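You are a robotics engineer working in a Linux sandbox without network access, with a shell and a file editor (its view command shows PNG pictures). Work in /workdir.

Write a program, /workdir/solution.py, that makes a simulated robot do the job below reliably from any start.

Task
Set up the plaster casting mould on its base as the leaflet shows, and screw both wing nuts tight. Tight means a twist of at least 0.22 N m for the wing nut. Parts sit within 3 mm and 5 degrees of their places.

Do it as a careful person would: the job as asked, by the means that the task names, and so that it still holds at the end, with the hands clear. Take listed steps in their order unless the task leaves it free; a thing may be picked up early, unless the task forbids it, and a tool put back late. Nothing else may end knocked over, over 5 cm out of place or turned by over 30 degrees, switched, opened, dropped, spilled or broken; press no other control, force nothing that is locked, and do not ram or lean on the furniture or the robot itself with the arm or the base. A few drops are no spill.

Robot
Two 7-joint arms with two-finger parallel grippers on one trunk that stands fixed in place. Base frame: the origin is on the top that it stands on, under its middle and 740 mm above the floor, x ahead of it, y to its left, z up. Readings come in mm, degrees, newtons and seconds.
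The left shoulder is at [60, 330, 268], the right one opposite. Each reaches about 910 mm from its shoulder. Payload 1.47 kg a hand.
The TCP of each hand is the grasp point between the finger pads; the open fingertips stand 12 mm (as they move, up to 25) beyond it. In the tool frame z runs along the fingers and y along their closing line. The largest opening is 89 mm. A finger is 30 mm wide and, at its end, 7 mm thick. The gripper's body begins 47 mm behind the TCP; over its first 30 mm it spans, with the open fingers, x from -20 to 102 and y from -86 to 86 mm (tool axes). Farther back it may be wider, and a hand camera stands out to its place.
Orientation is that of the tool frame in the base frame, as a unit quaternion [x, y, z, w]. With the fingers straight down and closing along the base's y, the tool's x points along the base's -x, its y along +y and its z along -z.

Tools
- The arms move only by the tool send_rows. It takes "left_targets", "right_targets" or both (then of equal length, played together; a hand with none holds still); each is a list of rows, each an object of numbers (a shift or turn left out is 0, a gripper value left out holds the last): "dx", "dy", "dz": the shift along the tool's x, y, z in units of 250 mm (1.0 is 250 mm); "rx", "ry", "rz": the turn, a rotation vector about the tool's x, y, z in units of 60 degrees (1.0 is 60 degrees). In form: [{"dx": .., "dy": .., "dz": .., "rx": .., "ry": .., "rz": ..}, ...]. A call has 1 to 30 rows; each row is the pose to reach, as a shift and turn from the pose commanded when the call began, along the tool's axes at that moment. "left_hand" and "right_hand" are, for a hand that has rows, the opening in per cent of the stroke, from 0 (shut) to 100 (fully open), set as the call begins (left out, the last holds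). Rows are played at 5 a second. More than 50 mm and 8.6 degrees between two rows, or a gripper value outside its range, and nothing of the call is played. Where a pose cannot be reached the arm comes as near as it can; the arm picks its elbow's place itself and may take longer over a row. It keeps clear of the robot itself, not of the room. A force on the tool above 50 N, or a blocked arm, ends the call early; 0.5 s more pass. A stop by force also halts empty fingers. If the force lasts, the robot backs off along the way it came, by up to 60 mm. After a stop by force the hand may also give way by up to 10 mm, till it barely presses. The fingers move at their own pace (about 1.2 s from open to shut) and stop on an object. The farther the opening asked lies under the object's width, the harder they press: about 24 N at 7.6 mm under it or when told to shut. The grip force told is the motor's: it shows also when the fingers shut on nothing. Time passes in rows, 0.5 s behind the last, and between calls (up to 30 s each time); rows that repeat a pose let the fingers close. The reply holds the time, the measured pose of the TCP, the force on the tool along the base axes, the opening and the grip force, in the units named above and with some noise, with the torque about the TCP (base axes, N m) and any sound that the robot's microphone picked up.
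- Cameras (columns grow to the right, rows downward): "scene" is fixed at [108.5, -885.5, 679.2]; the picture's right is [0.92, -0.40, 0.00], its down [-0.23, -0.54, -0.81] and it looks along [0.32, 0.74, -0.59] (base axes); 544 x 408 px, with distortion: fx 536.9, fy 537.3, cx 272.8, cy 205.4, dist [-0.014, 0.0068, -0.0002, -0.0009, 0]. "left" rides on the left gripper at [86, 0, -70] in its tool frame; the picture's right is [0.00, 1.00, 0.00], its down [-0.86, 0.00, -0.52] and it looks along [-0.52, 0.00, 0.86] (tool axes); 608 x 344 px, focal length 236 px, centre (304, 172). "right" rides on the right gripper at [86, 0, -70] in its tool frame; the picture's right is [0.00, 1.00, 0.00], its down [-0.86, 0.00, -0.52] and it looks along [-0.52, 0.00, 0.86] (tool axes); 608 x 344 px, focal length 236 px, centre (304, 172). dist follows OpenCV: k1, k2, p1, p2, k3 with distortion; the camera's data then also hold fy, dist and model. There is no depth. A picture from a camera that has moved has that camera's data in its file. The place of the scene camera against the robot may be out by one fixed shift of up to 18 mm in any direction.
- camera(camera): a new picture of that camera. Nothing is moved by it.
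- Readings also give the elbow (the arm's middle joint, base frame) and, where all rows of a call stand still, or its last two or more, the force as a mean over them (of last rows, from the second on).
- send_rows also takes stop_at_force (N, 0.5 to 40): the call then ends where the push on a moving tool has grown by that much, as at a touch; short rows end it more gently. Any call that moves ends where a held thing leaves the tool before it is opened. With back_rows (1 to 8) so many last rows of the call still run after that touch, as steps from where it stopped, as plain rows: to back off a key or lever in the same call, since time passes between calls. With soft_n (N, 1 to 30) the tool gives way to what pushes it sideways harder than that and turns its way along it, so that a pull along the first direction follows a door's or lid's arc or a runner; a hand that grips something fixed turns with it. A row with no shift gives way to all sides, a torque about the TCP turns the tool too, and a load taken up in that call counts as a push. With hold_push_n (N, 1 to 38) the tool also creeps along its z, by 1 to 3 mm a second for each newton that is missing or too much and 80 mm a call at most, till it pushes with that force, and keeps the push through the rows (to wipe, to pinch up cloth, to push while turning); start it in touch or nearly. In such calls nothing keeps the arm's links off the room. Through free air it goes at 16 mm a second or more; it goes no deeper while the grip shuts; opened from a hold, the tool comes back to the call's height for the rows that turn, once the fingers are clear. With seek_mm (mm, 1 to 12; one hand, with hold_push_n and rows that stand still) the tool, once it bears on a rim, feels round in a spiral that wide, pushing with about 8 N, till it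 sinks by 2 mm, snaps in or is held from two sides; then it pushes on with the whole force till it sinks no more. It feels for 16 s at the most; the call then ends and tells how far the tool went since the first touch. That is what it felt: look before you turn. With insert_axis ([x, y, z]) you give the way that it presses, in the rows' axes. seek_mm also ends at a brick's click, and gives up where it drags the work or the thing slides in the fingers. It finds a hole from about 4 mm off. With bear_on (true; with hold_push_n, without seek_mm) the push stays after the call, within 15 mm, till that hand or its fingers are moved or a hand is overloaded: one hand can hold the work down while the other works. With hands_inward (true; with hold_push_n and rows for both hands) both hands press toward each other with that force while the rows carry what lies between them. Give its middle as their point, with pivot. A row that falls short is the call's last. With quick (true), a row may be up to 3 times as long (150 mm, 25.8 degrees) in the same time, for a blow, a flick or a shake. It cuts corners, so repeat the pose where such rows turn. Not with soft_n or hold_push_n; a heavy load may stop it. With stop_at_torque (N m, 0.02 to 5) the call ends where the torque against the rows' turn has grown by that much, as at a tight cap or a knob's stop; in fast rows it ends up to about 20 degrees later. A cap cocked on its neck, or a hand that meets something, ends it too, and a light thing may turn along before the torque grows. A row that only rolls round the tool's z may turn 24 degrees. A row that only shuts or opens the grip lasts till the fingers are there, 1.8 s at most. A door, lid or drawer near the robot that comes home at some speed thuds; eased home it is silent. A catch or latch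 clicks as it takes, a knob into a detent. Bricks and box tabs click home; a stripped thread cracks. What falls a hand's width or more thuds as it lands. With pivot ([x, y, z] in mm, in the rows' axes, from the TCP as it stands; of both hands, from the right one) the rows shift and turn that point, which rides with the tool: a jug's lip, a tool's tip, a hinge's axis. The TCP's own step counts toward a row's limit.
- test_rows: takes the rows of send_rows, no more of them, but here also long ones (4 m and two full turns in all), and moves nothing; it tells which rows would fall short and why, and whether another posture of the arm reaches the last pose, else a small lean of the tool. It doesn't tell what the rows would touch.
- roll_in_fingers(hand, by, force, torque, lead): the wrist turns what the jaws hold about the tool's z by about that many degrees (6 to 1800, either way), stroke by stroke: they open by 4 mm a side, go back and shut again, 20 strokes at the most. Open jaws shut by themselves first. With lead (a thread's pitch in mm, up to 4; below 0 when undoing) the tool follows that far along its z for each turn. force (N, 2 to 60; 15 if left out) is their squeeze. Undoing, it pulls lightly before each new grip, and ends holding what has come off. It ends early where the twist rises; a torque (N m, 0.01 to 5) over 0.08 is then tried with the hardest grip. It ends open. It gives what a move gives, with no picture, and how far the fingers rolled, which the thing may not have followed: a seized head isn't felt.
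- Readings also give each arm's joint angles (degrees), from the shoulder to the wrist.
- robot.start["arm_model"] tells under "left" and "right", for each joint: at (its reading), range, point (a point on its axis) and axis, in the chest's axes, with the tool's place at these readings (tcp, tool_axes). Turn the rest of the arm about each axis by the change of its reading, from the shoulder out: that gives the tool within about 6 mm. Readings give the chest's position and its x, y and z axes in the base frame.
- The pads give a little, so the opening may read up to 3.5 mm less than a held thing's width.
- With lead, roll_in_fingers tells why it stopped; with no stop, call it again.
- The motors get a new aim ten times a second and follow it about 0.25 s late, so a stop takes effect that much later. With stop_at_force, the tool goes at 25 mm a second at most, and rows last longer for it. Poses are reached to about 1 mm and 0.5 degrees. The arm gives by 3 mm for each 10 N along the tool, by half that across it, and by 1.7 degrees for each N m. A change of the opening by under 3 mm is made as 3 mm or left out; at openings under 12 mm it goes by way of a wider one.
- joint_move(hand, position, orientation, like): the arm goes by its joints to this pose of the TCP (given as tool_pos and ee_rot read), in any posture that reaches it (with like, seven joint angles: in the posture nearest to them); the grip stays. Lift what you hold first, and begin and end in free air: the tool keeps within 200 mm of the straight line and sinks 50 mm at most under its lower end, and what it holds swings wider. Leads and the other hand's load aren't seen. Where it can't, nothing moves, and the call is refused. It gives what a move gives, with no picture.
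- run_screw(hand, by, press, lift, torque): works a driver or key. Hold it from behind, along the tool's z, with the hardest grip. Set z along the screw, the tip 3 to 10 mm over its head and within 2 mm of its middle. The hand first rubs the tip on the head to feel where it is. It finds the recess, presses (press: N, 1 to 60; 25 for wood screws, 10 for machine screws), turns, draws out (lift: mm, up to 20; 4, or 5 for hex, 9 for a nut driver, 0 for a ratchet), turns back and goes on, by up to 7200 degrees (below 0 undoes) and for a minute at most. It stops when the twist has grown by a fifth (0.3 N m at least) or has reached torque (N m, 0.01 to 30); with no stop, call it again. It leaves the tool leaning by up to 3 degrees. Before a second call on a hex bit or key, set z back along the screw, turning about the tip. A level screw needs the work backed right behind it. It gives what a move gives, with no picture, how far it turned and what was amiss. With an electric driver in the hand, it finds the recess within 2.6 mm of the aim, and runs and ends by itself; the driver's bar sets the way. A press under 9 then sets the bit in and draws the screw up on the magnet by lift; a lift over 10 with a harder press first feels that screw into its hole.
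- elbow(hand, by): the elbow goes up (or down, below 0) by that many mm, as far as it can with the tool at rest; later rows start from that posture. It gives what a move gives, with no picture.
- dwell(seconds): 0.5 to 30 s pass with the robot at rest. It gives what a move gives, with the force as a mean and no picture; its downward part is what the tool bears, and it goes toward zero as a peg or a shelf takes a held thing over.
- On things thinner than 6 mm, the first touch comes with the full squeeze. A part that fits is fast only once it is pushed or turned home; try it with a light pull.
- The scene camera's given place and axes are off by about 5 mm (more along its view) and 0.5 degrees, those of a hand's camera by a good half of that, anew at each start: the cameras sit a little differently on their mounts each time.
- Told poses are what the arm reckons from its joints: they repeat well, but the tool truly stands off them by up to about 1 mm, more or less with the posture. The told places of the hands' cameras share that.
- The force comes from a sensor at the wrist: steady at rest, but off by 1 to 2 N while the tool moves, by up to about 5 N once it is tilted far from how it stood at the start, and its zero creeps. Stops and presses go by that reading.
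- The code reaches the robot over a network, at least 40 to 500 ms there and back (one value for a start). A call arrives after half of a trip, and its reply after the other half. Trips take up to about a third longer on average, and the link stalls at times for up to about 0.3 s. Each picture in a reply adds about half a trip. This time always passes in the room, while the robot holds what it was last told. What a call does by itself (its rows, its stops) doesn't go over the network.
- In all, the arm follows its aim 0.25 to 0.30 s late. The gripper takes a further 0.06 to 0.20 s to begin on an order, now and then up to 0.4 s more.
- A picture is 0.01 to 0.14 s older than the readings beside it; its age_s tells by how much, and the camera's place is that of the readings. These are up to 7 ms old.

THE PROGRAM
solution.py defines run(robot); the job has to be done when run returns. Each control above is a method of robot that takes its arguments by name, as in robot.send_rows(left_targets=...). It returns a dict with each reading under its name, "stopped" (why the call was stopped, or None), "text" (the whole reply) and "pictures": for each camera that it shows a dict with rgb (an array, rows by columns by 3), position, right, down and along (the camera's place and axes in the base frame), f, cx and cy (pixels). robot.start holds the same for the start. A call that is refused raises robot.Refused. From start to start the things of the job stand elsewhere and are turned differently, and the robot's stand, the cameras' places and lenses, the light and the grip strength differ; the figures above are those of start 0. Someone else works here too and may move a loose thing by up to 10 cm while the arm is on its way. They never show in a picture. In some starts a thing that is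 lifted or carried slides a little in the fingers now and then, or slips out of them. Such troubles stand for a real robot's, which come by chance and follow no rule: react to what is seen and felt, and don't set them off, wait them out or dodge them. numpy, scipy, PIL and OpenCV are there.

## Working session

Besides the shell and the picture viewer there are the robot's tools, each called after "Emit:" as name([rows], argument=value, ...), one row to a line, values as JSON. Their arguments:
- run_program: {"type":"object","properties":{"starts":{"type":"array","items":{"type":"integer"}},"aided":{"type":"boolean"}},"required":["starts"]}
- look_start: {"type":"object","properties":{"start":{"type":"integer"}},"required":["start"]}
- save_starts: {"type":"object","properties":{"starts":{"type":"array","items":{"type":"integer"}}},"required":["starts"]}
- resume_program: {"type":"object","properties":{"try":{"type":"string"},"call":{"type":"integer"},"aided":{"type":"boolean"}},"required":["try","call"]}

Start 0 reads:
t: 0.0
left_tool_pos: [318.1, -35.5, 373.1]
left_ee_rot: [0.0, 1.0, 0.0, 0.0]
left_wrist_force: [0.0, 0.0, 0.0]
left_wrist_torque: [0.0, 0.0, 0.0]
left_finger_gap: 88.8
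left_gripper_force: 0.1
left_joint angles: [35.7, -5.7, 17.8, 99.1, 1.7, 86.3, -126.7]
left_elbow: [67.0, 305.0, 565.2]
right_tool_pos: [408.5, -522.9, 307.9]
right_ee_rot: [0.0, 1.0, 0.0, 0.0]
right_wrist_force: [0.0, 0.0, 0.0]
right_wrist_torque: [0.0, 0.0, 0.0]
right_finger_gap: 88.8
right_gripper_force: 0.2
right_joint angles: [-68.1, -19.3, 33.4, 119.8, 10.8, 76.7, 141.3]
right_elbow: [66.1, -268.0, 559.1]
chest position: [0.0, 0.0, 268.0]
chest axes: [[1.0, 0.0, 0.0], [0.0, 1.0, 0.0], [0.0, 0.0, 1.0]]
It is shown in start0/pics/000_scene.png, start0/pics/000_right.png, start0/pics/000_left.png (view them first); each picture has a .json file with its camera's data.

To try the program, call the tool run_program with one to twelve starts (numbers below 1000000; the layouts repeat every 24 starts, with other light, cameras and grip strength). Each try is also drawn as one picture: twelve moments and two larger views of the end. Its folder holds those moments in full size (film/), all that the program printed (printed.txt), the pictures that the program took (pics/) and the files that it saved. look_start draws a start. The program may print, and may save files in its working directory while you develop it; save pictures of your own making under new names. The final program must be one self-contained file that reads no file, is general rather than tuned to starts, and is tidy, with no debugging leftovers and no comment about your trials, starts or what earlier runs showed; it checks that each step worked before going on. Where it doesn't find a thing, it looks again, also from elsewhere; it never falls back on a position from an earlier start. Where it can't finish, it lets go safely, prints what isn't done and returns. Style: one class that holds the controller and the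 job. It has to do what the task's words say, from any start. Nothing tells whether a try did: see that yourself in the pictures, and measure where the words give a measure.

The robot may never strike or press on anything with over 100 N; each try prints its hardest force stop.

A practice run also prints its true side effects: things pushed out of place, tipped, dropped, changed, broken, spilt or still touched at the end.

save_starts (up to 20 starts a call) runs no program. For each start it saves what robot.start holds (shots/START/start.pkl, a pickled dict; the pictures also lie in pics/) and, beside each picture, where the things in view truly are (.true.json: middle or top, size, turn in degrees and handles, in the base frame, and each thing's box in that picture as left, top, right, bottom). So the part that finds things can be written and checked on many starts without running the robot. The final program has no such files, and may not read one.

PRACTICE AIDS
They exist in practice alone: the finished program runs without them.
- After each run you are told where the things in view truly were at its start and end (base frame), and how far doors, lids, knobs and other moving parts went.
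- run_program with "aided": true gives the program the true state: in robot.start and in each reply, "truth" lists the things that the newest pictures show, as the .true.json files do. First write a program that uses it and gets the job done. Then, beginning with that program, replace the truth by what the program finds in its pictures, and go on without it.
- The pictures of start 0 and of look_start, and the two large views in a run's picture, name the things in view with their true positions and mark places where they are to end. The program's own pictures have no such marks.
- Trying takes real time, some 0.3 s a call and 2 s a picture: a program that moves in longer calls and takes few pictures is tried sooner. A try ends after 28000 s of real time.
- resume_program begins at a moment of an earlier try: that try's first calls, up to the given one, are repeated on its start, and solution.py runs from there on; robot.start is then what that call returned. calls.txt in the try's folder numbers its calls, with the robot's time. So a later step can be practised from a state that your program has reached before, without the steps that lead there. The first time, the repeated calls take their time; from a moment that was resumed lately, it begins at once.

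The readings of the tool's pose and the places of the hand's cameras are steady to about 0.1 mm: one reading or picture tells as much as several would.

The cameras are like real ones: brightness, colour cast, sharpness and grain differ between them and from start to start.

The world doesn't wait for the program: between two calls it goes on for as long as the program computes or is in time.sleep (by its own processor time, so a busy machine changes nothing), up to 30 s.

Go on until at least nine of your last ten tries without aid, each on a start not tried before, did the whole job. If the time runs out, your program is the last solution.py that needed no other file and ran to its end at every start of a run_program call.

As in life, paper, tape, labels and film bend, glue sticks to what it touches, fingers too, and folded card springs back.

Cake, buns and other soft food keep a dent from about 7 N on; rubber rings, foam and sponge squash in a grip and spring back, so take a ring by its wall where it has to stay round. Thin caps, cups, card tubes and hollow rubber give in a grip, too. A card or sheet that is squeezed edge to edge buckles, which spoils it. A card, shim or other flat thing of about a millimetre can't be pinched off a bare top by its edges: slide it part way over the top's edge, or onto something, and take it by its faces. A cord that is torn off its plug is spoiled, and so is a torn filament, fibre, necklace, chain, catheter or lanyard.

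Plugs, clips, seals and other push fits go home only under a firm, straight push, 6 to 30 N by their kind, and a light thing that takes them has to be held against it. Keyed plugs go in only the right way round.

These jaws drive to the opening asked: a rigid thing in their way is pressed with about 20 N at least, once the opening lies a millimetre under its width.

```bash
cd /workdir; ls -laR . | head -50; cat start0/pics/*.json; nproc; free -g; python3 -c "import cv2, scipy, numpy; print(cv2.__version__, scipy.__version__, numpy.__version__)"
```

```text
.:
total 16
drwxr-xr-x  4 agent agent 4096 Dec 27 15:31 .
drwxr-xr-x 22 root  root  4096 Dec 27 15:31 ..
drwxr-xr-x  2 agent agent 4096 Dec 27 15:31 pics
drwxr-xr-x  3 agent agent 4096 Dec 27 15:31 start0

./pics:
total 8
drwxr-xr-x 2 agent agent 4096 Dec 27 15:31 .
drwxr-xr-x 4 agent agent 4096 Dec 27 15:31 ..

./start0:
total 12
drwxr-xr-x 3 agent agent 4096 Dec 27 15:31 .
drwxr-xr-x 4 agent agent 4096 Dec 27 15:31 ..
drwxr-xr-x 2 agent agent 4096 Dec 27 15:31 pics

./start0/pics:
total 984
drwxr-xr-x 2 agent agent   4096 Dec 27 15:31 .
drwxr-xr-x 3 agent agent   4096 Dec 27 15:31 ..
-rw-r--r-- 1 agent agent    192 Jan  1  1970 000_left.json
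-rw-r--r-- 1 agent agent 331199 Jan  1  1970 000_left.png
-rw-r--r-- 1 agent agent    193 Jan  1  1970 000_right.json
-rw-r--r-- 1 agent agent 324801 Jan  1  1970 000_right.png
-rw-r--r-- 1 agent agent    275 Jan  1  1970 000_scene.json
-rw-r--r-- 1 agent agent 324873 Jan  1  1970 000_scene.png
{"position": [231.3, -35.8, 442.5], "right": [0.0004, 1.0, 0.0005], "down": [0.8557, -0.0006, 0.5176], "along": [0.5176, 0.0002, -0.8557], "f": 236.1, "cx": 304.0, "cy": 172.0, "age_s": 0.119}{"position": [322.1, -522.9, 377.5], "right": [-0.0009, 1.0, 0.0003], "down": [0.8557, 0.0006, 0.5174], "along": [0.5174, 0.0007, -0.8557], "f": 236.1, "cx": 304.0, "cy": 172.0, "age_s": 0.111}{"position": [108.5, -885.5, 679.2], "right": [0.9186, -0.3952, 0.0], "down": [-0.2335, -0.5426, -0.8069], "along": [0.3189, 0.7412, -0.5907], "f": 536.9, "cx": 272.8, "cy": 205.4, "fy": 537.3, "dist": [-0.014, 0.0068, -0.0002, -0.0009, 0], "model": "radial", "age_s": 0.105}2
               total        used        free      shared  buff/cache   available
Mem:               3           0           3           0           0           3
Swap:              0           0           0
4.12.0 1.16.1 2.3.5
```

View /workdir/start0/pics/000_scene.png

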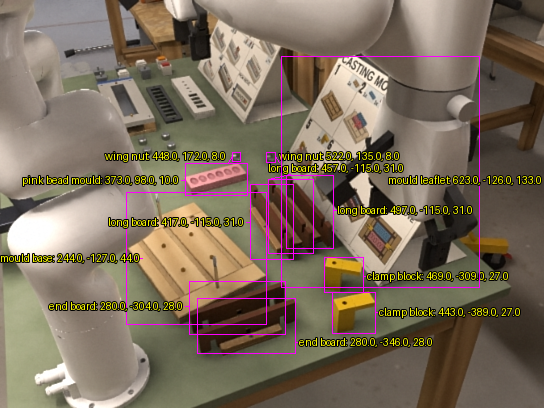

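View /workdir/start0/pics/000_right.png

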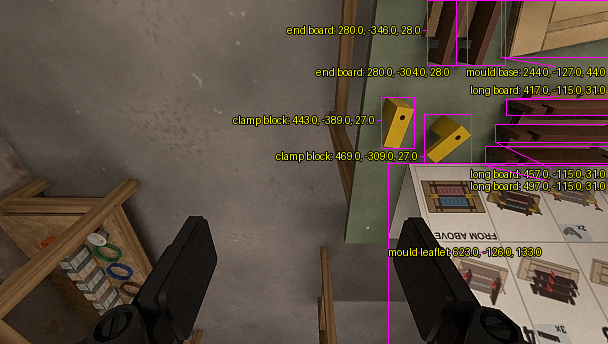

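View /workdir/start0/pics/000_left.png

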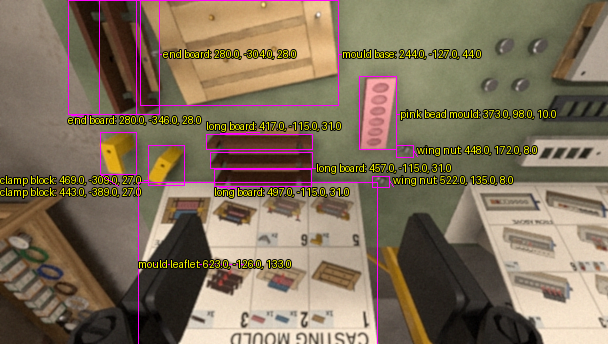

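Emit:
save_starts(starts=[0,1,2,3,4,5,6,7,8,9,10,11])

```text
shots/0: start.pkl, pics/000_scene.true.json, pics/000_right.true.json, pics/000_left.true.json
shots/1: start.pkl, pics/000_scene.true.json, pics/000_right.true.json, pics/000_left.true.json
shots/2: start.pkl, pics/000_scene.true.json, pics/000_right.true.json, pics/000_left.true.json
shots/3: start.pkl, pics/000_scene.true.json, pics/000_right.true.json, pics/000_left.true.json
shots/4: start.pkl, pics/000_scene.true.json, pics/000_right.true.json, pics/000_left.true.json
shots/5: start.pkl, pics/000_scene.true.json, pics/000_right.true.json, pics/000_left.true.json
shots/6: start.pkl, pics/000_scene.true.json, pics/000_right.true.json, pics/000_left.true.json
shots/7: start.pkl, pics/000_scene.true.json, pics/000_right.true.json, pics/000_left.true.json
shots/8: start.pkl, pics/000_scene.true.json, pics/000_right.true.json, pics/000_left.true.json
shots/9: start.pkl, pics/000_scene.true.json, pics/000_right.true.json, pics/000_left.true.json
shots/10: start.pkl, pics/000_scene.true.json, pics/000_right.true.json, pics/000_left.true.json
shots/11: start.pkl, pics/000_scene.true.json, pics/000_right.true.json, pics/000_left.true.json
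```

Emit:
look_start(start=1)

```text
t: 0.0
left_tool_pos: [391.0, -15.7, 368.3]
left_ee_rot: [0.001, 1.0, 0.0, 0.001]
left_wrist_force: [0.0, 0.0, 0.0]
left_wrist_torque: [0.0, 0.0, 0.0]
left_finger_gap: 89.0
left_gripper_force: 0.1
left_joint angles: [39.1, 0.6, 7.2, 93.2, -0.1, 86.2, -133.7]
left_elbow: [99.0, 289.9, 560.1]
right_tool_pos: [414.8, -497.2, 281.1]
right_ee_rot: [0.0, 1.0, 0.0, 0.0]
right_wrist_force: [0.0, 0.0, 0.0]
right_wrist_torque: [0.0, 0.0, 0.0]
right_finger_gap: 89.0
right_gripper_force: 0.0
right_joint angles: [-66.9, -21.0, 36.1, 124.8, 12.8, 72.8, 143.5]
right_elbow: [63.0, -258.1, 556.9]
chest position: [0.1, 0.1, 268.1]
chest axes: [[1.0, 0.0, 0.0], [0.0, 1.0, 0.0], [0.0, 0.0, 1.0]]
pictures: runs/002_start1/pics/000_scene.png, runs/002_start1/pics/000_right.png, runs/002_start1/pics/000_left.png
```

```bash
cd /workdir; python3 -c "
import json
for c in ['scene','left']:
  d=json.load(open(f'shots/0/pics/000_{c}.true.json'))
  print(type(d))
  for t in (d if isinstance(d,list) else d.items()): print(t)
import pickle
s=pickle.load(open('shots/0/start.pkl','rb'))
for k,v in s.items():
  if k=='pictures':
    for c,p in v.items(): print(c,{a:(b if a!='rgb' else b.shape) for a,b in p.items()})
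  else: print(k,repr(v))
"
```

```text
<class 'dict'>
('time_s', 0.0)
('things', [{'name': 'mould base', 'centre': [244.0, -127.0, 44.0], 'size': [270.0, 170.0, 88.0], 'yaw': -79.0, 'tilt': 0, 'foot_top_z': [0.0, 88.0], 'box': [126, 192, 266, 324]}, {'name': 'pink bead mould', 'centre': [373.0, 98.0, 10.0], 'size': [130.0, 48.0, 19.0], 'yaw': 2.0, 'tilt': 0, 'foot_top_z': [0.0, 19.0], 'box': [185, 163, 247, 195]}, {'name': 'long board', 'centre': [417.0, -115.0, 31.0], 'size': [190.0, 9.0, 49.0], 'yaw': -90.0, 'tilt': 0, 'foot_top_z': [6.0, 55.0], 'box': [250, 184, 293, 259]}, {'name': 'long board', 'centre': [457.0, -115.0, 31.0], 'size': [190.0, 9.0, 49.0], 'yaw': -90.0, 'tilt': 0, 'foot_top_z': [6.0, 55.0], 'box': [268, 179, 313, 253]}, {'name': 'long board', 'centre': [497.0, -115.0, 31.0], 'size': [190.0, 9.0, 49.0], 'yaw': -90.0, 'tilt': 0, 'foot_top_z': [6.0, 55.0], 'box': [286, 175, 333, 248]}, {'name': 'end board', 'centre': [280.0, -304.0, 28.0], 'size': [160.0, 9.0, 44.0], 'yaw': 0.0, 'tilt': 0, 'foot_top_z': [6.0, 50.0], 'box': [189, 281, 285, 334]}, {'name': 'clamp block', 'centre': [469.0, -309.0, 27.0], 'size': [60.0, 24.0, 54.0], 'yaw': -38.0, 'tilt': 0, 'foot_top_z': [0.0, 54.0], 'box': [324, 257, 363, 292]}, {'name': 'end board', 'centre': [280.0, -346.0, 28.0], 'size': [160.0, 9.0, 44.0], 'yaw': 0.0, 'tilt': 0, 'foot_top_z': [6.0, 50.0], 'box': [197, 298, 295, 353]}, {'name': 'clamp block', 'centre': [443.0, -389.0, 27.0], 'size': [60.0, 24.0, 54.0], 'yaw': -8.0, 'tilt': 0, 'foot_top_z': [0.0, 54.0], 'box': [332, 292, 375, 333]}, {'name': 'wing nut', 'centre': [448.0, 172.0, 8.0], 'size': [36.0, 16.0, 20.0], 'yaw': 73.0, 'tilt': 90, 'foot_top_z': [0.0, 16.0], 'box': [232, 152, 240, 161]}, {'name': 'wing nut', 'centre': [522.0, 135.0, 8.0], 'size': [36.0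, 16.0, 20.0], 'yaw': 73.0, 'tilt': 90, 'foot_top_z': [0.0, 16.0], 'box': [266, 152, 275, 162]}, {'name': 'mould leaflet', 'centre': [623.0, -126.0, 133.0], 'size': [420.0, 193.0, 265.0], 'yaw': -90.0, 'tilt': 0, 'foot_top_z': [0.0, 265.0], 'box': [281, 56, 479, 287]}])
<class 'dict'>
('time_s', 0.0)
('things', [{'name': 'mould base', 'centre': [244.0, -127.0, 44.0], 'size': [270.0, 170.0, 88.0], 'yaw': -79.0, 'tilt': 0, 'foot_top_z': [0.0, 88.0], 'box': [140, 0, 338, 105]}, {'name': 'pink bead mould', 'centre': [373.0, 98.0, 10.0], 'size': [130.0, 48.0, 19.0], 'yaw': 2.0, 'tilt': 0, 'foot_top_z': [0.0, 19.0], 'box': [359, 76, 396, 149]}, {'name': 'long board', 'centre': [417.0, -115.0, 31.0], 'size': [190.0, 9.0, 49.0], 'yaw': -90.0, 'tilt': 0, 'foot_top_z': [6.0, 55.0], 'box': [206, 134, 312, 149]}, {'name': 'long board', 'centre': [457.0, -115.0, 31.0], 'size': [190.0, 9.0, 49.0], 'yaw': -90.0, 'tilt': 0, 'foot_top_z': [6.0, 55.0], 'box': [210, 152, 312, 168]}, {'name': 'long board', 'centre': [497.0, -115.0, 31.0], 'size': [190.0, 9.0, 49.0], 'yaw': -90.0, 'tilt': 0, 'foot_top_z': [6.0, 55.0], 'box': [214, 169, 311, 186]}, {'name': 'end board', 'centre': [280.0, -304.0, 28.0], 'size': [160.0, 9.0, 44.0], 'yaw': 0.0, 'tilt': 0, 'foot_top_z': [6.0, 50.0], 'box': [99, 0, 159, 114]}, {'name': 'clamp block', 'centre': [469.0, -309.0, 27.0], 'size': [60.0, 24.0, 54.0], 'yaw': -38.0, 'tilt': 0, 'foot_top_z': [0.0, 54.0], 'box': [148, 145, 184, 185]}, {'name': 'end board', 'centre': [280.0, -346.0, 28.0], 'size': [160.0, 9.0, 44.0], 'yaw': 0.0, 'tilt': 0, 'foot_top_z': [6.0, 50.0], 'box': [68, 0, 136, 114]}, {'name': 'clamp block', 'centre': [443.0, -389.0, 27.0], 'size': [60.0, 24.0, 54.0], 'yaw': -8.0, 'tilt': 0, 'foot_top_z': [0.0, 54.0], 'box': [100, 132, 136, 174]}, {'name':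 'wing nut', 'centre': [448.0, 172.0, 8.0], 'size': [36.0, 16.0, 20.0], 'yaw': 73.0, 'tilt': 90, 'foot_top_z': [0.0, 16.0], 'box': [396, 145, 413, 157]}, {'name': 'wing nut', 'centre': [522.0, 135.0, 8.0], 'size': [36.0, 16.0, 20.0], 'yaw': 73.0, 'tilt': 90, 'foot_top_z': [0.0, 16.0], 'box': [372, 176, 389, 187]}, {'name': 'mould leaflet', 'centre': [623.0, -126.0, 133.0], 'size': [420.0, 193.0, 265.0], 'yaw': -90.0, 'tilt': 0, 'foot_top_z': [0.0, 265.0], 'box': [138, 182, 377, 344]}])
stopped None
text 't: 0.0\nleft_tool_pos: [318.1, -35.5, 373.1]\nleft_ee_rot: [0.0, 1.0, 0.0, 0.0]\nleft_wrist_force: [0.0, 0.0, 0.0]\nleft_wrist_torque: [0.0, 0.0, 0.0]\nleft_finger_gap: 88.8\nleft_gripper_force: 0.1\nleft_joint angles: [35.7, -5.7, 17.8, 99.1, 1.7, 86.3, -126.7]\nleft_elbow: [67.0, 305.0, 565.2]\nright_tool_pos: [408.5, -522.9, 307.9]\nright_ee_rot: [0.0, 1.0, 0.0, 0.0]\nright_wrist_force: [0.0, 0.0, 0.0]\nright_wrist_torque: [0.0, 0.0, 0.0]\nright_finger_gap: 88.8\nright_gripper_force: 0.2\nright_joint angles: [-68.1, -19.3, 33.4, 119.8, 10.8, 76.7, 141.3]\nright_elbow: [66.1, -268.0, 559.1]\nchest position: [0.0, 0.0, 268.0]\nchest axes: [[1.0, 0.0, 0.0], [0.0, 1.0, 0.0], [0.0, 0.0, 1.0]]'
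t 0.0
left_tool_pos [318.1, -35.5, 373.1]
left_ee_rot [0.0, 1.0, 0.0, 0.0]
left_wrist_force [0.0, 0.0, 0.0]
left_wrist_torque [0.0, 0.0, 0.0]
left_finger_gap 88.8
left_gripper_force 0.1
left_joint angles [35.7, -5.7, 17.8, 99.1, 1.7, 86.3, -126.7]
left_elbow [67.0, 305.0, 565.2]
right_tool_pos [408.5, -522.9, 307.9]
right_ee_rot [0.0, 1.0, 0.0, 0.0]
right_wrist_force [0.0, 0.0, 0.0]
right_wrist_torque [0.0, 0.0, 0.0]
right_finger_gap 88.8
right_gripper_force 0.2
right_joint angles [-68.1, -19.3, 33.4, 119.8, 10.8, 76.7, 141.3]
right_elbow [66.1, -268.0, 559.1]
chest position [0.0, 0.0, 268.0]
chest axes [[1.0, 0.0, 0.0], [0.0, 1.0, 0.0], [0.0, 0.0, 1.0]]
scene {'position': array([ 108.5, -885.5,  679.2]), 'right': array([ 0.9186, -0.3952,  0.    ]), 'down': array([-0.2335, -0.5426, -0.8069]), 'along': array([ 0.3189,  0.7412, -0.5907]), 'f': 536.9, 'cx': 272.8, 'cy': 205.4, 'fy': 537.3, 'dist': array([-0.014 ,  0.0068, -0.0002, -0.0009,  0.    ]), 'model': 'radial', 'age_s': 0.105, 'rgb': (408, 544, 3)}
right {'position': array([ 322.1, -522.9,  377.5]), 'right': array([-9.e-04,  1.e+00,  3.e-04]), 'down': array([8.557e-01, 6.000e-04, 5.174e-01]), 'along': array([ 5.174e-01,  7.000e-04, -8.557e-01]), 'f': 236.1, 'cx': 304.0, 'cy': 172.0, 'age_s': 0.111, 'rgb': (344, 608, 3)}
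left {'position': array([231.3, -35.8, 442.5]), 'right': array([4.e-04, 1.e+00, 5.e-04]), 'down': array([ 8.557e-01, -6.000e-04,  5.176e-01]), 'along': array([ 5.176e-01,  2.000e-04, -8.557e-01]), 'f': 236.1, 'cx': 304.0, 'cy': 172.0, 'age_s': 0.119, 'rgb': (344, 608, 3)}
arm_model {'left': {'at': [35.73, -5.68, 17.77, 99.1, 1.72, 86.33, -126.72], 'range': [[-175.0, 175.0], [-116.0, 118.0], [-175.0, 175.0], [-3.0, 181.0], [-175.0, 175.0], [-95.0, 178.0], [-175.0, 175.0]], 'point': [[60.0, 330.0, 0.0], [60.0, 330.0, 0.0], [36.5, 346.9, 291.6], [67.5, 304.9, 296.5], [272.8, 25.4, 351.8], [272.8, 25.4, 351.8], [318.2, -35.5, 254.8]], 'axis': [[0.0, 0.0, -1.0], [0.584, 0.8117, 0.0], [0.0803, -0.0578, -0.9951], [0.8027, 0.5956, 0.0302], [-0.5962, 0.8003, 0.0643], [0.8019, 0.5974, 0.0003], [-0.0001, -0.0003, 1.0]], 'slides': [False, False, False, False, False, False, False], 'tcp': [318.2, -35.5, 105.0], 'tool_axes': [[-1.0, 0.0005, -0.0001], [0.0005, 1.0, 0.0003], [0.0001, 0.0003, -1.0]]}, 'right': {'at': [-68.08, -19.27, 33.44, 119.75, 10.76, 76.74, 141.32], 'range': [[-175.0, 175.0], [-116.0, 118.0], [-175.0, 175.0], [-3.0, 181.0], [-175.0, 175.0], [-95.0, 178.0], [-175.0, 175.0]], 'point': [[60.0, -330.0, 0.0], [60.0, -330.0, 0.0], [23.9, -240.3, 276.6], [66.2, -267.9, 291.1], [349.3, -475.6, 286.6], [349.3, -475.6, 286.6], [408.6, -523.1, 189.6]], 'axis': [[0.0, 0.0, 1.0], [0.9277, 0.3733, 0.0], [-0.1232, 0.3061, 0.944], [0.5799, 0.7941, -0.1819], [0.7603, -0.6077, -0.2294], [0.6243, 0.7812, -0.0001], [-0.0002, 0.0, -1.0]], 'slides': [False, False, False, False, False, False, False], 'tcp': [408.6, -523.1, 39.8], 'tool_axes': [[-1.0, -0.0008, 0.0002], [-0.0008, 1.0, 0.0], [-0.0002, 0.0, -1.0]]}}
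```

View /workdir/runs/002_start1/pics/000_scene.png

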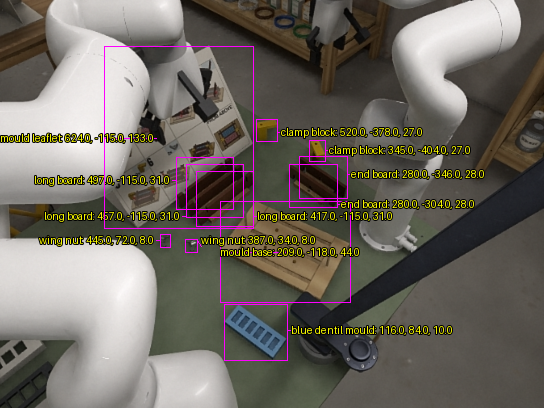

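View /workdir/runs/002_start1/pics/000_left.png

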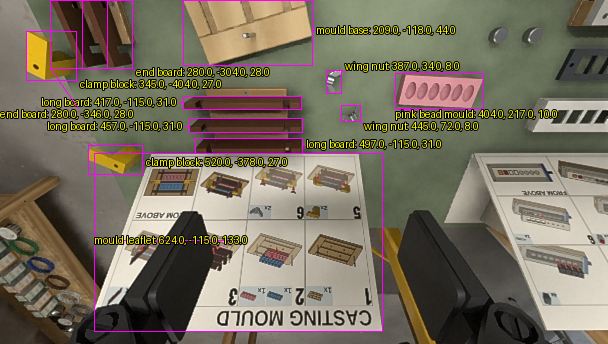

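Emit:
save_starts(starts=[12,13,14,15,16,17,18,19,20,21,22,23])

```text
shots/12: start.pkl, pics/000_scene.true.json, pics/000_right.true.json, pics/000_left.true.json
shots/13: start.pkl, pics/000_scene.true.json, pics/000_right.true.json, pics/000_left.true.json
shots/14: start.pkl, pics/000_scene.true.json, pics/000_right.true.json, pics/000_left.true.json
shots/15: start.pkl, pics/000_scene.true.json, pics/000_right.true.json, pics/000_left.true.json
shots/16: start.pkl, pics/000_scene.true.json, pics/000_right.true.json, pics/000_left.true.json
shots/17: start.pkl, pics/000_scene.true.json, pics/000_right.true.json, pics/000_left.true.json
shots/18: start.pkl, pics/000_scene.true.json, pics/000_right.true.json, pics/000_left.true.json
shots/19: start.pkl, pics/000_scene.true.json, pics/000_right.true.json, pics/000_left.true.json
shots/20: start.pkl, pics/000_scene.true.json, pics/000_right.true.json, pics/000_left.true.json
shots/21: start.pkl, pics/000_scene.true.json, pics/000_right.true.json, pics/000_left.true.json
shots/22: start.pkl, pics/000_scene.true.json, pics/000_right.true.json, pics/000_left.true.json
shots/23: start.pkl, pics/000_scene.true.json, pics/000_right.true.json, pics/000_left.true.json
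```

```bash
cd /workdir; cat > overview.py <<'E'
import json,pickle,numpy as np,cv2
for s in range(24):
    T={}
    for c in ['scene','left','right']:
        d=json.load(open(f'shots/{s}/pics/000_{c}.true.json'))
        for t in d['things']:
            T[(t['name'],tuple(t['centre']))]=t
    st=pickle.load(open(f'shots/{s}/start.pkl','rb'))
    print('==',s,'L',st['left_tool_pos'],'R',st['right_tool_pos'],'cam',st['pictures']['scene']['position'],st['pictures']['scene']['rgb'].shape,st['pictures']['left']['rgb'].shape,st['pictures']['left']['f'],st['arm_model']['left']['point'][0], st['chest position'])
    for k in sorted(T):
        t=T[k]; print('   ',t['name'],t['centre'],t['size'] if s<2 else '',t['yaw'],t['tilt'], {a:b for a,b in t.items() if a not in('name','centre','size','yaw','tilt','foot_top_z','box')} or '')
E
python3 overview.py
```

```text
== 0 L [318.1, -35.5, 373.1] R [408.5, -522.9, 307.9] cam [ 108.5 -885.5  679.2] (408, 544, 3) (344, 608, 3) 236.1 [60.0, 330.0, 0.0] [0.0, 0.0, 268.0]
    clamp block [443.0, -389.0, 27.0] [60.0, 24.0, 54.0] -8.0 0 
    clamp block [469.0, -309.0, 27.0] [60.0, 24.0, 54.0] -38.0 0 
    end board [280.0, -346.0, 28.0] [160.0, 9.0, 44.0] 0.0 0 
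    end board [280.0, -304.0, 28.0] [160.0, 9.0, 44.0] 0.0 0 
    long board [417.0, -115.0, 31.0] [190.0, 9.0, 49.0] -90.0 0 
    long board [457.0, -115.0, 31.0] [190.0, 9.0, 49.0] -90.0 0 
    long board [497.0, -115.0, 31.0] [190.0, 9.0, 49.0] -90.0 0 
    mould base [244.0, -127.0, 44.0] [270.0, 170.0, 88.0] -79.0 0 
    mould leaflet [623.0, -126.0, 133.0] [420.0, 193.0, 265.0] -90.0 0 
    pink bead mould [373.0, 98.0, 10.0] [130.0, 48.0, 19.0] 2.0 0 
    wing nut [448.0, 172.0, 8.0] [36.0, 16.0, 20.0] 73.0 90 
    wing nut [522.0, 135.0, 8.0] [36.0, 16.0, 20.0] 73.0 90 
== 1 L [391.0, -15.7, 368.3] R [414.8, -497.2, 281.1] cam [-133.7  276.5  880.2] (408, 544, 3) (344, 608, 3) 236.1 [60.0, 330.0, 0.0] [0.1, 0.1, 268.1]
    blue dentil mould [116.0, 84.0, 10.0] [130.0, 48.0, 19.0] -173.0 0 
    clamp block [345.0, -404.0, 27.0] [60.0, 24.0, 54.0] 148.0 0 
    clamp block [520.0, -378.0, 27.0] [60.0, 24.0, 54.0] -121.0 0 
    end board [280.0, -346.0, 28.0] [160.0, 9.0, 44.0] 0.0 0 
    end board [280.0, -304.0, 28.0] [160.0, 9.0, 44.0] 0.0 0 
    long board [417.0, -115.0, 31.0] [190.0, 9.0, 49.0] -90.0 0 
    long board [457.0, -115.0, 31.0] [190.0, 9.0, 49.0] -90.0 0 
    long board [497.0, -115.0, 31.0] [190.0, 9.0, 49.0] -90.0 0 
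    mould base [209.0, -118.0, 44.0] [270.0, 170.0, 88.0] 14.0 0 
    mould leaflet [624.0, -115.0, 133.0] [420.0, 193.0, 265.0] -90.0 0 
    pink bead mould [404.0, 217.0, 10.0] [130.0, 48.0, 19.0] -93.0 0 
    wing nut [387.0, 34.0, 8.0] [36.0, 16.0, 20.0] 163.0 90 
    wing nut [445.0, 72.0, 8.0] [36.0, 16.0, 20.0] -58.0 90 
== 2 L [391.1, -32.6, 323.6] R [360.6, -529.9, 356.2] cam [ -44.2 -802.4  657.6] (408, 544, 3) (344, 608, 3) 236.1 [60.0, 330.0, 0.0] [-0.0, 0.0, 268.0]
    blue dentil mould [376.0, 188.0, 10.0]  -27.0 0 
    clamp block [407.0, -257.0, 27.0]  99.0 0 
    clamp block [409.0, -348.0, 27.0]  -13.0 0 
    end board [280.0, -346.0, 28.0]  0.0 0 
    end board [280.0, -304.0, 28.0]  0.0 0 
    long board [417.0, -115.0, 31.0]  -90.0 0 
    long board [457.0, -115.0, 31.0]  -90.0 0 
    long board [497.0, -115.0, 31.0]  -90.0 0 
    mould base [239.0, -112.0, 44.0]  -88.0 0 
    mould leaflet [626.0, -124.0, 133.0]  -90.0 0 
    pink bead mould [234.0, 81.0, 10.0]  -7.0 0 
    wing nut [397.0, 90.0, 8.0]  -115.0 90 
    wing nut [480.0, 38.0, 8.0]  -23.0 90 
== 3 L [319.1, -29.7, 374.1] R [382.6, -398.7, 318.7] cam [ 101.2 -213.7  986. ] (408, 544, 3) (344, 608, 3) 236.1 [60.0, 330.0, 0.0] [0.0, 0.1, 268.2]
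    blue dentil mould [191.0, 204.0, 10.0]  175.0 0 
    clamp block [222.0, -261.0, 27.0]  -18.0 0 
    clamp block [399.0, -347.0, 27.0]  78.0 0 
    end board [280.0, -346.0, 28.0]  0.0 0 
    end board [280.0, -304.0, 28.0]  0.0 0 
    long board [417.0, -115.0, 31.0]  -90.0 0 
    long board [457.0, -115.0, 31.0]  -90.0 0 
    long board [497.0, -115.0, 31.0]  -90.0 0 
    mould base [257.0, -120.0, 44.0]  -175.0 0 
    mould leaflet [624.0, -115.0, 133.0]  -90.0 0 
    pink bead mould [176.0, 112.0, 10.0]  169.0 0 
    wing nut [428.0, 54.0, 8.0]  -83.0 90 
    wing nut [430.0, 189.0, 8.0]  146.0 90 
== 4 L [319.1, -30.4, 373.2] R [356.4, -544.4, 339.4] cam [ -61.1 -764.   758. ] (408, 544, 3) (344, 608, 3) 236.1 [60.0, 330.0, 0.0] [-0.0, -0.1, 268.1]
    blue dentil mould [168.0, 244.0, 10.0]  -173.0 0 
    clamp block [424.0, -310.0, 27.0]  -22.0 0 
    clamp block [484.0, -392.0, 27.0]  145.0 0 
    end board [280.0, -346.0, 28.0]  0.0 0 
    end board [280.0, -304.0, 28.0]  0.0 0 
    long board [417.0, -115.0, 31.0]  -90.0 0 
    long board [457.0, -115.0, 31.0]  -90.0 0 
    long board [497.0, -115.0, 31.0]  -90.0 0 
    mould base [208.0, -146.0, 44.0]  -14.0 0 
    mould leaflet [624.0, -115.0, 133.0]  -90.0 0 
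    pink bead mould [283.0, 46.0, 10.0]  -23.0 0 
    wing nut [425.0, 144.0, 8.0]  -178.0 90 
    wing nut [473.0, 22.0, 8.0]  -83.0 90 
== 5 L [390.7, -26.1, 367.0] R [322.5, -437.8, 276.3] cam [-130.8  224.2  794.9] (408, 544, 3) (344, 608, 3) 236.1 [60.0, 330.0, 0.0] [0.1, 0.1, 268.1]
    blue dentil mould [129.0, 84.0, 10.0]  176.0 0 
    clamp block [390.0, -363.0, 27.0]  96.0 0 
    clamp block [461.0, -434.0, 27.0]  93.0 0 
    dimmer knob [260.0, 190.0, 7.0]  -90.0 0 
    dimmer knob [320.0, 190.0, 7.0]  -90.0 0 
    end board [280.0, -446.0, 28.0]  0.0 0 
    end board [280.0, -404.0, 28.0]  0.0 0 
    long board [417.0, -215.0, 31.0]  -90.0 0 
    long board [457.0, -215.0, 31.0]  -90.0 0 
    long board [497.0, -215.0, 31.0]  -90.0 0 
    mould base [235.0, -200.0, 44.0]  -88.0 0 
    mould leaflet [627.0, -222.0, 133.0]  -90.0 0 
    pink bead mould [363.0, -12.0, 10.0]  -6.0 0 
    wing nut [372.0, -112.0, 8.0]  -156.0 90 
    wing nut [489.0, -59.0, 8.0]  47.0 90 
== 6 L [317.4, -42.7, 374.2] R [377.1, -509.8, 329.2] cam [ 80.6 594.8 656.3] (408, 544, 3) (344, 608, 3) 236.1 [60.0, 330.0, 0.0] [0.1, 0.1, 267.9]
    blue dentil mould [175.0, 136.0, 10.0]  -13.0 0 
    clamp block [192.0, -254.0, 27.0]  23.0 0 
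    clamp block [445.0, -315.0, 27.0]  48.0 0 
    end board [280.0, -346.0, 28.0]  0.0 0 
    end board [280.0, -304.0, 28.0]  0.0 0 
    long board [417.0, -115.0, 31.0]  -90.0 0 
    long board [457.0, -115.0, 31.0]  -90.0 0 
    long board [497.0, -115.0, 31.0]  -90.0 0 
    mould base [224.0, -51.0, 44.0]  -22.0 0 
    mould leaflet [621.0, -95.0, 133.0]  -90.0 0 
    pink bead mould [307.0, 238.0, 10.0]  -2.0 0 
    wing nut [344.0, -223.0, 8.0]  169.0 90 
    wing nut [473.0, 96.0, 8.0]  -147.0 90 
== 7 L [456.8, -74.2, 268.7] R [456.2, -479.5, 321.1] cam [-113.3  236.7  896.6] (408, 544, 3) (344, 608, 3) 236.1 [60.0, 330.0, 0.0] [-0.0, -0.1, 267.9]
    blue dentil mould [179.0, 141.0, 10.0]  -80.0 0 
    clamp block [423.0, -338.0, 27.0]  114.0 0 
    clamp block [478.0, -443.0, 27.0]  57.0 0 
    dimmer knob [320.0, 240.0, 7.0]  -90.0 0 
    end board [280.0, -396.0, 28.0]  0.0 0 
    end board [280.0, -354.0, 28.0]  0.0 0 
    long board [417.0, -165.0, 31.0]  -90.0 0 
    long board [457.0, -165.0, 31.0]  -90.0 0 
    long board [497.0, -165.0, 31.0]  -90.0 0 
    mould base [237.0, -166.0, 44.0]  -87.0 0 
    mould leaflet [618.0, -155.0, 133.0]  -91.0 0 
    pink bead mould [228.0, 21.0, 10.0]  -3.0 0 
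    wing nut [370.0, -45.0, 8.0]  -124.0 90 
    wing nut [383.0, 119.0, 8.0]  153.0 90 
== 8 L [390.4, -30.5, 305.2] R [385.2, -465.4, 352.2] cam [  44.8 -873.3  678.1] (408, 544, 3) (344, 608, 3) 236.1 [60.0, 330.0, 0.0] [-0.0, 0.1, 268.2]
    blue dentil mould [224.0, -21.0, 10.0]  -25.0 0 
    clamp block [265.0, -554.0, 27.0]  -23.0 0 
    clamp block [481.0, -499.0, 27.0]  -140.0 0 
    dimmer knob [320.0, 140.0, 7.0]  -90.0 0 
    dimmer knob [320.0, 194.0, 7.0]  -90.0 0 
    end board [280.0, -496.0, 28.0]  0.0 0 
    end board [280.0, -454.0, 28.0]  0.0 0 
    long board [417.0, -265.0, 31.0]  -90.0 0 
    long board [457.0, -265.0, 31.0]  -90.0 0 
    long board [497.0, -265.0, 31.0]  -90.0 0 
    mould base [273.0, -283.0, 44.0]  -91.0 0 
    mould leaflet [624.0, -265.0, 133.0]  -90.0 0 
    pink bead mould [469.0, -55.0, 10.0]  107.0 0 
    wing nut [298.0, 70.0, 8.0]  -43.0 90 
    wing nut [357.0, 63.0, 8.0]  -129.0 90 
== 9 L [462.6, -20.9, 338.6] R [359.0, -530.6, 367.7] cam [ -444.8 -1333.5  1051.9] (408, 544, 3) (344, 608, 3) 236.1 [60.0, 330.0, 0.0] [0.1, -0.1, 268.1]
    blue dentil mould [187.0, 220.0, 10.0]  89.0 0 
    clamp block [412.0, -388.0, 27.0]  159.0 0 
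    clamp block [431.0, -298.0, 27.0]  -32.0 0 
    end board [280.0, -346.0, 28.0]  0.0 0 
    end board [280.0, -304.0, 28.0]  0.0 0 
    long board [417.0, -115.0, 31.0]  -90.0 0 
    long board [457.0, -115.0, 31.0]  -90.0 0 
    long board [497.0, -115.0, 31.0]  -90.0 0 
    mould base [219.0, -106.0, 44.0]  163.0 0 
    mould leaflet [618.0, -92.0, 133.0]  -88.0 0 
    pink bead mould [249.0, 72.0, 10.0]  8.0 0 
    wing nut [427.0, 30.0, 8.0]  93.0 90 
    wing nut [464.0, 143.0, 8.0]  -134.0 90 
== 10 L [462.4, -16.9, 343.4] R [350.1, -536.9, 355.7] cam [-21.1 230.6 831.2] (408, 544, 3) (344, 608, 3) 236.1 [60.0, 330.0, 0.0] [-0.0, -0.2, 268.0]
    blue dentil mould [208.0, -39.0, 10.0]  -171.0 0 
    clamp block [417.0, -518.0, 27.0]  165.0 0 
    clamp block [472.0, -588.0, 27.0]  24.0 0 
    dimmer knob [260.0, 90.0, 7.0]  -90.0 0 
    dimmer knob [260.0, 144.0, 7.0]  -90.0 0 
    dimmer knob [320.0, 90.0, 7.0]  -90.0 0 
    dimmer knob [320.0, 144.0, 7.0]  -90.0 0 
    end board [280.0, -546.0, 28.0]  0.0 0 
    end board [280.0, -504.0, 28.0]  0.0 0 
    long board [417.0, -315.0, 31.0]  -90.0 0 
    long board [457.0, -315.0, 31.0]  -90.0 0 
    long board [497.0, -315.0, 31.0]  -90.0 0 
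    mould base [272.0, -316.0, 44.0]  -87.0 0 
    pink bead mould [360.0, -91.0, 10.0]  174.0 0 
    wing nut [276.0, 38.0, 8.0]  -122.0 90 
    wing nut [374.0, 44.0, 8.0]  119.0 90 
== 11 L [462.8, -7.6, 291.9] R [376.6, -495.7, 338.1] cam [  95.8   80.7 1007.7] (408, 544, 3) (344, 608, 3) 236.1 [60.0, 330.0, 0.0] [0.1, 0.1, 268.2]
    blue dentil mould [239.0, 193.0, 10.0]  142.0 0 
    clamp block [389.0, -394.0, 27.0]  48.0 0 
    clamp block [422.0, -325.0, 27.0]  -157.0 0 
    dimmer knob [320.0, 290.0, 7.0]  -90.0 0 
    end board [280.0, -346.0, 28.0]  0.0 0 
    end board [280.0, -304.0, 28.0]  0.0 0 
    long board [417.0, -115.0, 31.0]  -90.0 0 
    long board [457.0, -115.0, 31.0]  -90.0 0 
    long board [497.0, -115.0, 31.0]  -90.0 0 
    mould base [218.0, -80.0, 44.0]  -10.0 0 
    mould leaflet [620.0, -95.0, 133.0]  -90.0 0 
    pink bead mould [334.0, 84.0, 10.0]  -5.0 0 
    wing nut [380.0, 185.0, 8.0]  -90.0 90 
    wing nut [458.0, 90.0, 8.0]  -11.0 90 
== 12 L [391.5, -15.4, 369.7] R [350.0, -536.5, 325.9] cam [-145.9  269.1  827.2] (408, 544, 3) (344, 608, 3) 236.1 [60.0, 330.0, 0.0] [-0.1, -0.1, 268.1]
    blue dentil mould [225.0, 188.0, 10.0]  167.0 0 
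    clamp block [379.0, -397.0, 27.0]  124.0 0 
    clamp block [452.0, -249.0, 27.0]  163.0 0 
    end board [280.0, -346.0, 28.0]  0.0 0 
    end board [280.0, -304.0, 28.0]  0.0 0 
    long board [417.0, -115.0, 31.0]  -90.0 0 
    long board [457.0, -115.0, 31.0]  -90.0 0 
    long board [497.0, -115.0, 31.0]  -90.0 0 
    mould base [238.0, -119.0, 44.0]  -95.0 0 
    mould leaflet [624.0, -115.0, 133.0]  -90.0 0 
    pink bead mould [278.0, 67.0, 10.0]  -2.0 0 
    wing nut [419.0, 33.0, 8.0]  124.0 90 
    wing nut [484.0, 117.0, 8.0]  160.0 90 
== 13 L [454.6, -87.6, 294.2] R [355.2, -551.1, 310.2] cam [-152.  -664.8  795.7] (408, 544, 3) (344, 608, 3) 236.1 [60.0, 330.0, 0.0] [0.0, 0.0, 268.0]
    blue dentil mould [141.0, 140.0, 10.0]  108.0 0 
    clamp block [406.0, -436.0, 27.0]  -166.0 0 
    clamp block [438.0, -306.0, 27.0]  170.0 0 
    end board [280.0, -396.0, 28.0]  0.0 0 
    end board [280.0, -354.0, 28.0]  0.0 0 
    long board [417.0, -165.0, 31.0]  -90.0 0 
    long board [457.0, -165.0, 31.0]  -90.0 0 
    long board [497.0, -165.0, 31.0]  -90.0 0 
    mould base [257.0, -169.0, 44.0]  109.0 0 
    mould leaflet [622.0, -164.0, 133.0]  -89.0 0 
    wing nut [426.0, 82.0, 8.0]  21.0 90 
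    wing nut [455.0, 196.0, 8.0]  13.0 90 
== 14 L [319.0, -28.0, 373.0] R [416.0, -487.1, 312.2] cam [-448.3  533.8  795.5] (408, 544, 3) (344, 608, 3) 236.1 [60.0, 330.0, 0.0] [0.1, 0.0, 268.0]
    blue dentil mould [163.0, 82.0, 10.0]  -170.0 0 
    clamp block [411.0, -453.0, 27.0]  21.0 0 
    clamp block [471.0, -523.0, 27.0]  -129.0 0 
    dimmer knob [260.0, 140.0, 7.0]  -90.0 0 
    dimmer knob [320.0, 140.0, 7.0]  -90.0 0 
    dimmer knob [320.0, 194.0, 7.0]  -90.0 0 
    end board [280.0, -496.0, 28.0]  0.0 0 
    end board [280.0, -454.0, 28.0]  0.0 0 
    long board [417.0, -265.0, 31.0]  -90.0 0 
    long board [457.0, -265.0, 31.0]  -90.0 0 
    long board [497.0, -265.0, 31.0]  -90.0 0 
    mould base [294.0, -255.0, 44.0]  -92.0 0 
    mould leaflet [624.0, -265.0, 133.0]  -90.0 0 
    pink bead mould [278.0, -50.0, 10.0]  6.0 0 
    wing nut [90.0, -243.0, 8.0]  97.0 90 
    wing nut [411.0, -47.0, 8.0]  162.0 90 
== 15 L [384.4, -71.5, 336.1] R [409.6, -476.5, 350.8] cam [-167.3 -859.8 1111.8] (408, 544, 3) (344, 608, 3) 236.1 [60.0, 330.0, 0.0] [-0.1, -0.1, 268.0]
    blue dentil mould [55.0, 107.0, 10.0]  -163.0 0 
    clamp block [338.0, -397.0, 27.0]  -145.0 0 
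    clamp block [434.0, -386.0, 27.0]  167.0 0 
    end board [280.0, -346.0, 28.0]  0.0 0 
    end board [280.0, -304.0, 28.0]  0.0 0 
    long board [417.0, -115.0, 31.0]  -90.0 0 
    long board [457.0, -115.0, 31.0]  -90.0 0 
    long board [497.0, -115.0, 31.0]  -90.0 0 
    mould base [222.0, -137.0, 44.0]  -177.0 0 
    mould leaflet [623.0, -108.0, 133.0]  -91.0 0 
    pink bead mould [350.0, 104.0, 10.0]  6.0 0 
    wing nut [384.0, 33.0, 8.0]  41.0 90 
    wing nut [490.0, 21.0, 8.0]  106.0 90 
== 16 L [319.3, -25.5, 373.8] R [380.6, -443.9, 318.8] cam [ 87.6 619.  639.5] (408, 544, 3) (344, 608, 3) 236.1 [60.0, 330.0, 0.0] [-0.1, -0.0, 268.0]
    blue dentil mould [256.0, 152.0, 10.0]  7.0 0 
    clamp block [448.0, -410.0, 27.0]  17.0 0 
    clamp block [457.0, -256.0, 27.0]  143.0 0 
    end board [280.0, -346.0, 28.0]  0.0 0 
    end board [280.0, -304.0, 28.0]  0.0 0 
    long board [417.0, -115.0, 31.0]  -90.0 0 
    long board [457.0, -115.0, 31.0]  -90.0 0 
    long board [497.0, -115.0, 31.0]  -90.0 0 
    mould base [226.0, -114.0, 44.0]  179.0 0 
    mould leaflet [624.0, -115.0, 133.0]  -90.0 0 
    pink bead mould [415.0, 201.0, 10.0]  -155.0 0 
    wing nut [447.0, 22.0, 8.0]  -158.0 90 
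== 17 L [387.5, -54.7, 289.0] R [367.8, -401.3, 372.6] cam [  36.1 -872.8  645.2] (408, 544, 3) (344, 608, 3) 236.1 [60.0, 330.0, 0.0] [0.1, 0.1, 268.0]
    blue dentil mould [221.0, -6.0, 10.0]  124.0 0 
    clamp block [412.0, -528.0, 27.0]  -157.0 0 
    clamp block [435.0, -457.0, 27.0]  161.0 0 
    dimmer knob [260.0, 90.0, 7.0]  -90.0 0 
    dimmer knob [260.0, 144.0, 7.0]  -90.0 0 
    dimmer knob [320.0, 90.0, 7.0]  -90.0 0 
    dimmer knob [320.0, 144.0, 7.0]  -90.0 0 
    end board [280.0, -546.0, 28.0]  0.0 0 
    end board [280.0, -504.0, 28.0]  0.0 0 
    long board [417.0, -315.0, 31.0]  -90.0 0 
    long board [457.0, -315.0, 31.0]  -90.0 0 
    long board [497.0, -315.0, 31.0]  -90.0 0 
    mould base [269.0, -321.0, 44.0]  -94.0 0 
    pink bead mould [307.0, -116.0, 10.0]  2.0 0 
    wing nut [409.0, -154.0, 8.0]  7.0 90 
    wing nut [413.0, -76.0, 8.0]  41.0 90 
== 18 L [463.2, -6.7, 357.9] R [289.3, -447.7, 313.6] cam [-87.6 -16.  770. ] (408, 544, 3) (344, 608, 3) 236.1 [60.0, 330.0, 0.0] [0.1, -0.1, 268.1]
    blue dentil mould [99.0, 151.0, 10.0]  -89.0 0 
    clamp block [408.0, -290.0, 27.0]  -83.0 0 
    clamp block [483.0, -278.0, 27.0]  63.0 0 
    end board [280.0, -346.0, 28.0]  0.0 0 
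    end board [280.0, -304.0, 28.0]  0.0 0 
    long board [417.0, -115.0, 31.0]  -90.0 0 
    long board [457.0, -115.0, 31.0]  -90.0 0 
    long board [497.0, -115.0, 31.0]  -90.0 0 
    mould base [208.0, -114.0, 44.0]  6.0 0 
    mould leaflet [624.0, -115.0, 133.0]  -90.0 0 
    pink bead mould [158.0, 39.0, 10.0]  -7.0 0 
    wing nut [302.0, 209.0, 8.0]  40.0 90 
    wing nut [378.0, 229.0, 8.0]  -77.0 90 
== 19 L [387.2, -58.6, 306.2] R [364.2, -555.7, 363.0] cam [ -201.2 -1019.2   957.8] (408, 544, 3) (344, 608, 3) 236.1 [60.0, 330.0, 0.0] [0.1, -0.0, 268.0]
    blue dentil mould [55.0, 140.0, 10.0]  -119.0 0 
    clamp block [295.0, -393.0, 27.0]  -12.0 0 
    clamp block [411.0, -367.0, 27.0]  -151.0 0 
    end board [280.0, -346.0, 28.0]  0.0 0 
    end board [280.0, -304.0, 28.0]  0.0 0 
    long board [417.0, -115.0, 31.0]  -90.0 0 
    long board [457.0, -115.0, 31.0]  -90.0 0 
    long board [497.0, -115.0, 31.0]  -90.0 0 
    mould base [247.0, -122.0, 44.0]  -75.0 0 
    mould leaflet [624.0, -115.0, 133.0]  -90.0 0 
    pink bead mould [293.0, 113.0, 10.0]  -17.0 0 
    wing nut [418.0, 257.0, 8.0]  169.0 90 
    wing nut [484.0, 121.0, 8.0]  16.0 90 
== 20 L [385.2, -71.1, 336.5] R [351.7, -401.7, 338.9] cam [  64.9 -225.6  972.2] (408, 544, 3) (344, 608, 3) 236.1 [60.0, 330.0, 0.0] [0.2, 0.1, 268.0]
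    blue dentil mould [283.0, 106.0, 10.0]  -2.0 0 
    clamp block [220.0, -433.0, 27.0]  -169.0 0 
    clamp block [451.0, -319.0, 27.0]  -27.0 0 
    end board [280.0, -396.0, 28.0]  0.0 0 
    end board [280.0, -354.0, 28.0]  0.0 0 
    long board [417.0, -165.0, 31.0]  -90.0 0 
    long board [457.0, -165.0, 31.0]  -90.0 0 
    long board [497.0, -165.0, 31.0]  -90.0 0 
    mould base [282.0, -174.0, 44.0]  -79.0 0 
    mould leaflet [624.0, -181.0, 133.0]  -90.0 0 
    pink bead mould [253.0, 180.0, 10.0]  2.0 0 
    wing nut [120.0, -78.0, 8.0]  132.0 90 
    wing nut [419.0, 63.0, 8.0]  51.0 90 
== 21 L [388.4, -45.8, 300.7] R [410.9, -509.0, 279.1] cam [ 88.3 535.1 600.1] (408, 544, 3) (344, 608, 3) 236.1 [60.0, 330.0, 0.0] [0.1, -0.1, 267.9]
    blue dentil mould [161.0, 77.0, 10.0]  -4.0 0 
    clamp block [346.0, -498.0, 27.0]  141.0 0 
    clamp block [442.0, -424.0, 27.0]  131.0 0 
    dimmer knob [260.0, 190.0, 7.0]  -90.0 0 
    dimmer knob [320.0, 190.0, 7.0]  -90.0 0 
    dimmer knob [320.0, 244.0, 7.0]  -90.0 0 
    end board [280.0, -446.0, 28.0]  0.0 0 
    end board [280.0, -404.0, 28.0]  0.0 0 
    long board [417.0, -215.0, 31.0]  -90.0 0 
    long board [457.0, -215.0, 31.0]  -90.0 0 
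    long board [497.0, -215.0, 31.0]  -90.0 0 
    mould base [254.0, -193.0, 44.0]  -92.0 0 
    mould leaflet [623.0, -227.0, 133.0]  -91.0 0 
    pink bead mould [432.0, 125.0, 10.0]  -30.0 0 
    wing nut [280.0, 10.0, 8.0]  -109.0 90 
    wing nut [386.0, -64.0, 8.0]  -55.0 90 
== 22 L [389.9, -36.1, 322.6] R [372.8, -402.1, 298.5] cam [ -221.6 -1061.8   787.2] (408, 544, 3) (344, 608, 3) 236.1 [60.0, 330.0, 0.0] [0.0, 0.1, 268.2]
    blue dentil mould [119.0, 163.0, 10.0]  99.0 0 
    clamp block [393.0, -443.0, 27.0]  -145.0 0 
    clamp block [437.0, -322.0, 27.0]  -95.0 0 
    dimmer knob [320.0, 240.0, 7.0]  -90.0 0 
    end board [280.0, -396.0, 28.0]  0.0 0 
    end board [280.0, -354.0, 28.0]  0.0 0 
    long board [417.0, -165.0, 31.0]  -90.0 0 
    long board [457.0, -165.0, 31.0]  -90.0 0 
    long board [497.0, -165.0, 31.0]  -90.0 0 
    mould base [207.0, -118.0, 44.0]  82.0 0 
    mould leaflet [615.0, -155.0, 133.0]  -90.0 0 
    pink bead mould [406.0, 243.0, 10.0]  63.0 0 
    wing nut [378.0, 4.0, 8.0]  -150.0 90 
    wing nut [399.0, 122.0, 8.0]  68.0 90 
== 23 L [462.7, -13.8, 322.0] R [394.2, -434.3, 270.5] cam [  51.9  -87.8 1018.5] (408, 544, 3) (344, 608, 3) 236.1 [60.0, 330.0, 0.0] [0.1, -0.1, 267.9]
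    blue dentil mould [438.0, 236.0, 10.0]  176.0 0 
    clamp block [461.0, -368.0, 27.0]  106.0 0 
    clamp block [481.0, -283.0, 27.0]  94.0 0 
    end board [280.0, -346.0, 28.0]  0.0 0 
    end board [280.0, -304.0, 28.0]  0.0 0 
    long board [417.0, -115.0, 31.0]  -90.0 0 
    long board [457.0, -115.0, 31.0]  -90.0 0 
    long board [497.0, -115.0, 31.0]  -90.0 0 
    mould base [246.0, -102.0, 44.0]  164.0 0 
    mould leaflet [625.0, -108.0, 133.0]  -90.0 0 
    pink bead mould [171.0, 94.0, 10.0]  30.0 0 
    wing nut [426.0, 76.0, 8.0]  -12.0 90 
    wing nut [482.0, 109.0, 8.0]  -86.0 90 
```

```bash
cd /workdir; cat > mont.py <<'E'
import sys,cv2,numpy as np
def mont(files,out,cols=3,scale=1.0,rot=False):
    ims=[cv2.imread(f) for f in files]
    if rot: ims=[cv2.rotate(i,cv2.ROTATE_180) for i in ims]
    ims=[cv2.resize(i,None,fx=scale,fy=scale,interpolation=cv2.INTER_CUBIC) for i in ims]
    h=max(i.shape[0] for i in ims); w=max(i.shape[1] for i in ims)
    rows=(len(ims)+cols-1)//cols
    M=np.zeros((rows*h,cols*w,3),np.uint8)
    for k,i in enumerate(ims):
        i=i.copy(); cv2.putText(i,files[k][-32:],(4,14),0,0.45,(0,255,255),1)
        M[k//cols*h:k//cols*h+i.shape[0],k%cols*w:k%cols*w+i.shape[1]]=i
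    cv2.imwrite(out,M)
if __name__=='__main__':
    mont(sys.argv[4:],sys.argv[1],int(sys.argv[2]),float(sys.argv[3]))
E
mkdir -p v
python3 -c "
from mont import *
mont([f'shots/{s}/pics/000_left.png' for s in range(12)],'v/a.png',3,1.0,True)
mont([f'shots/{s}/pics/000_scene.png' for s in range(12)],'v/b.png',4,0.9)
"
```

```text
(no output)
```

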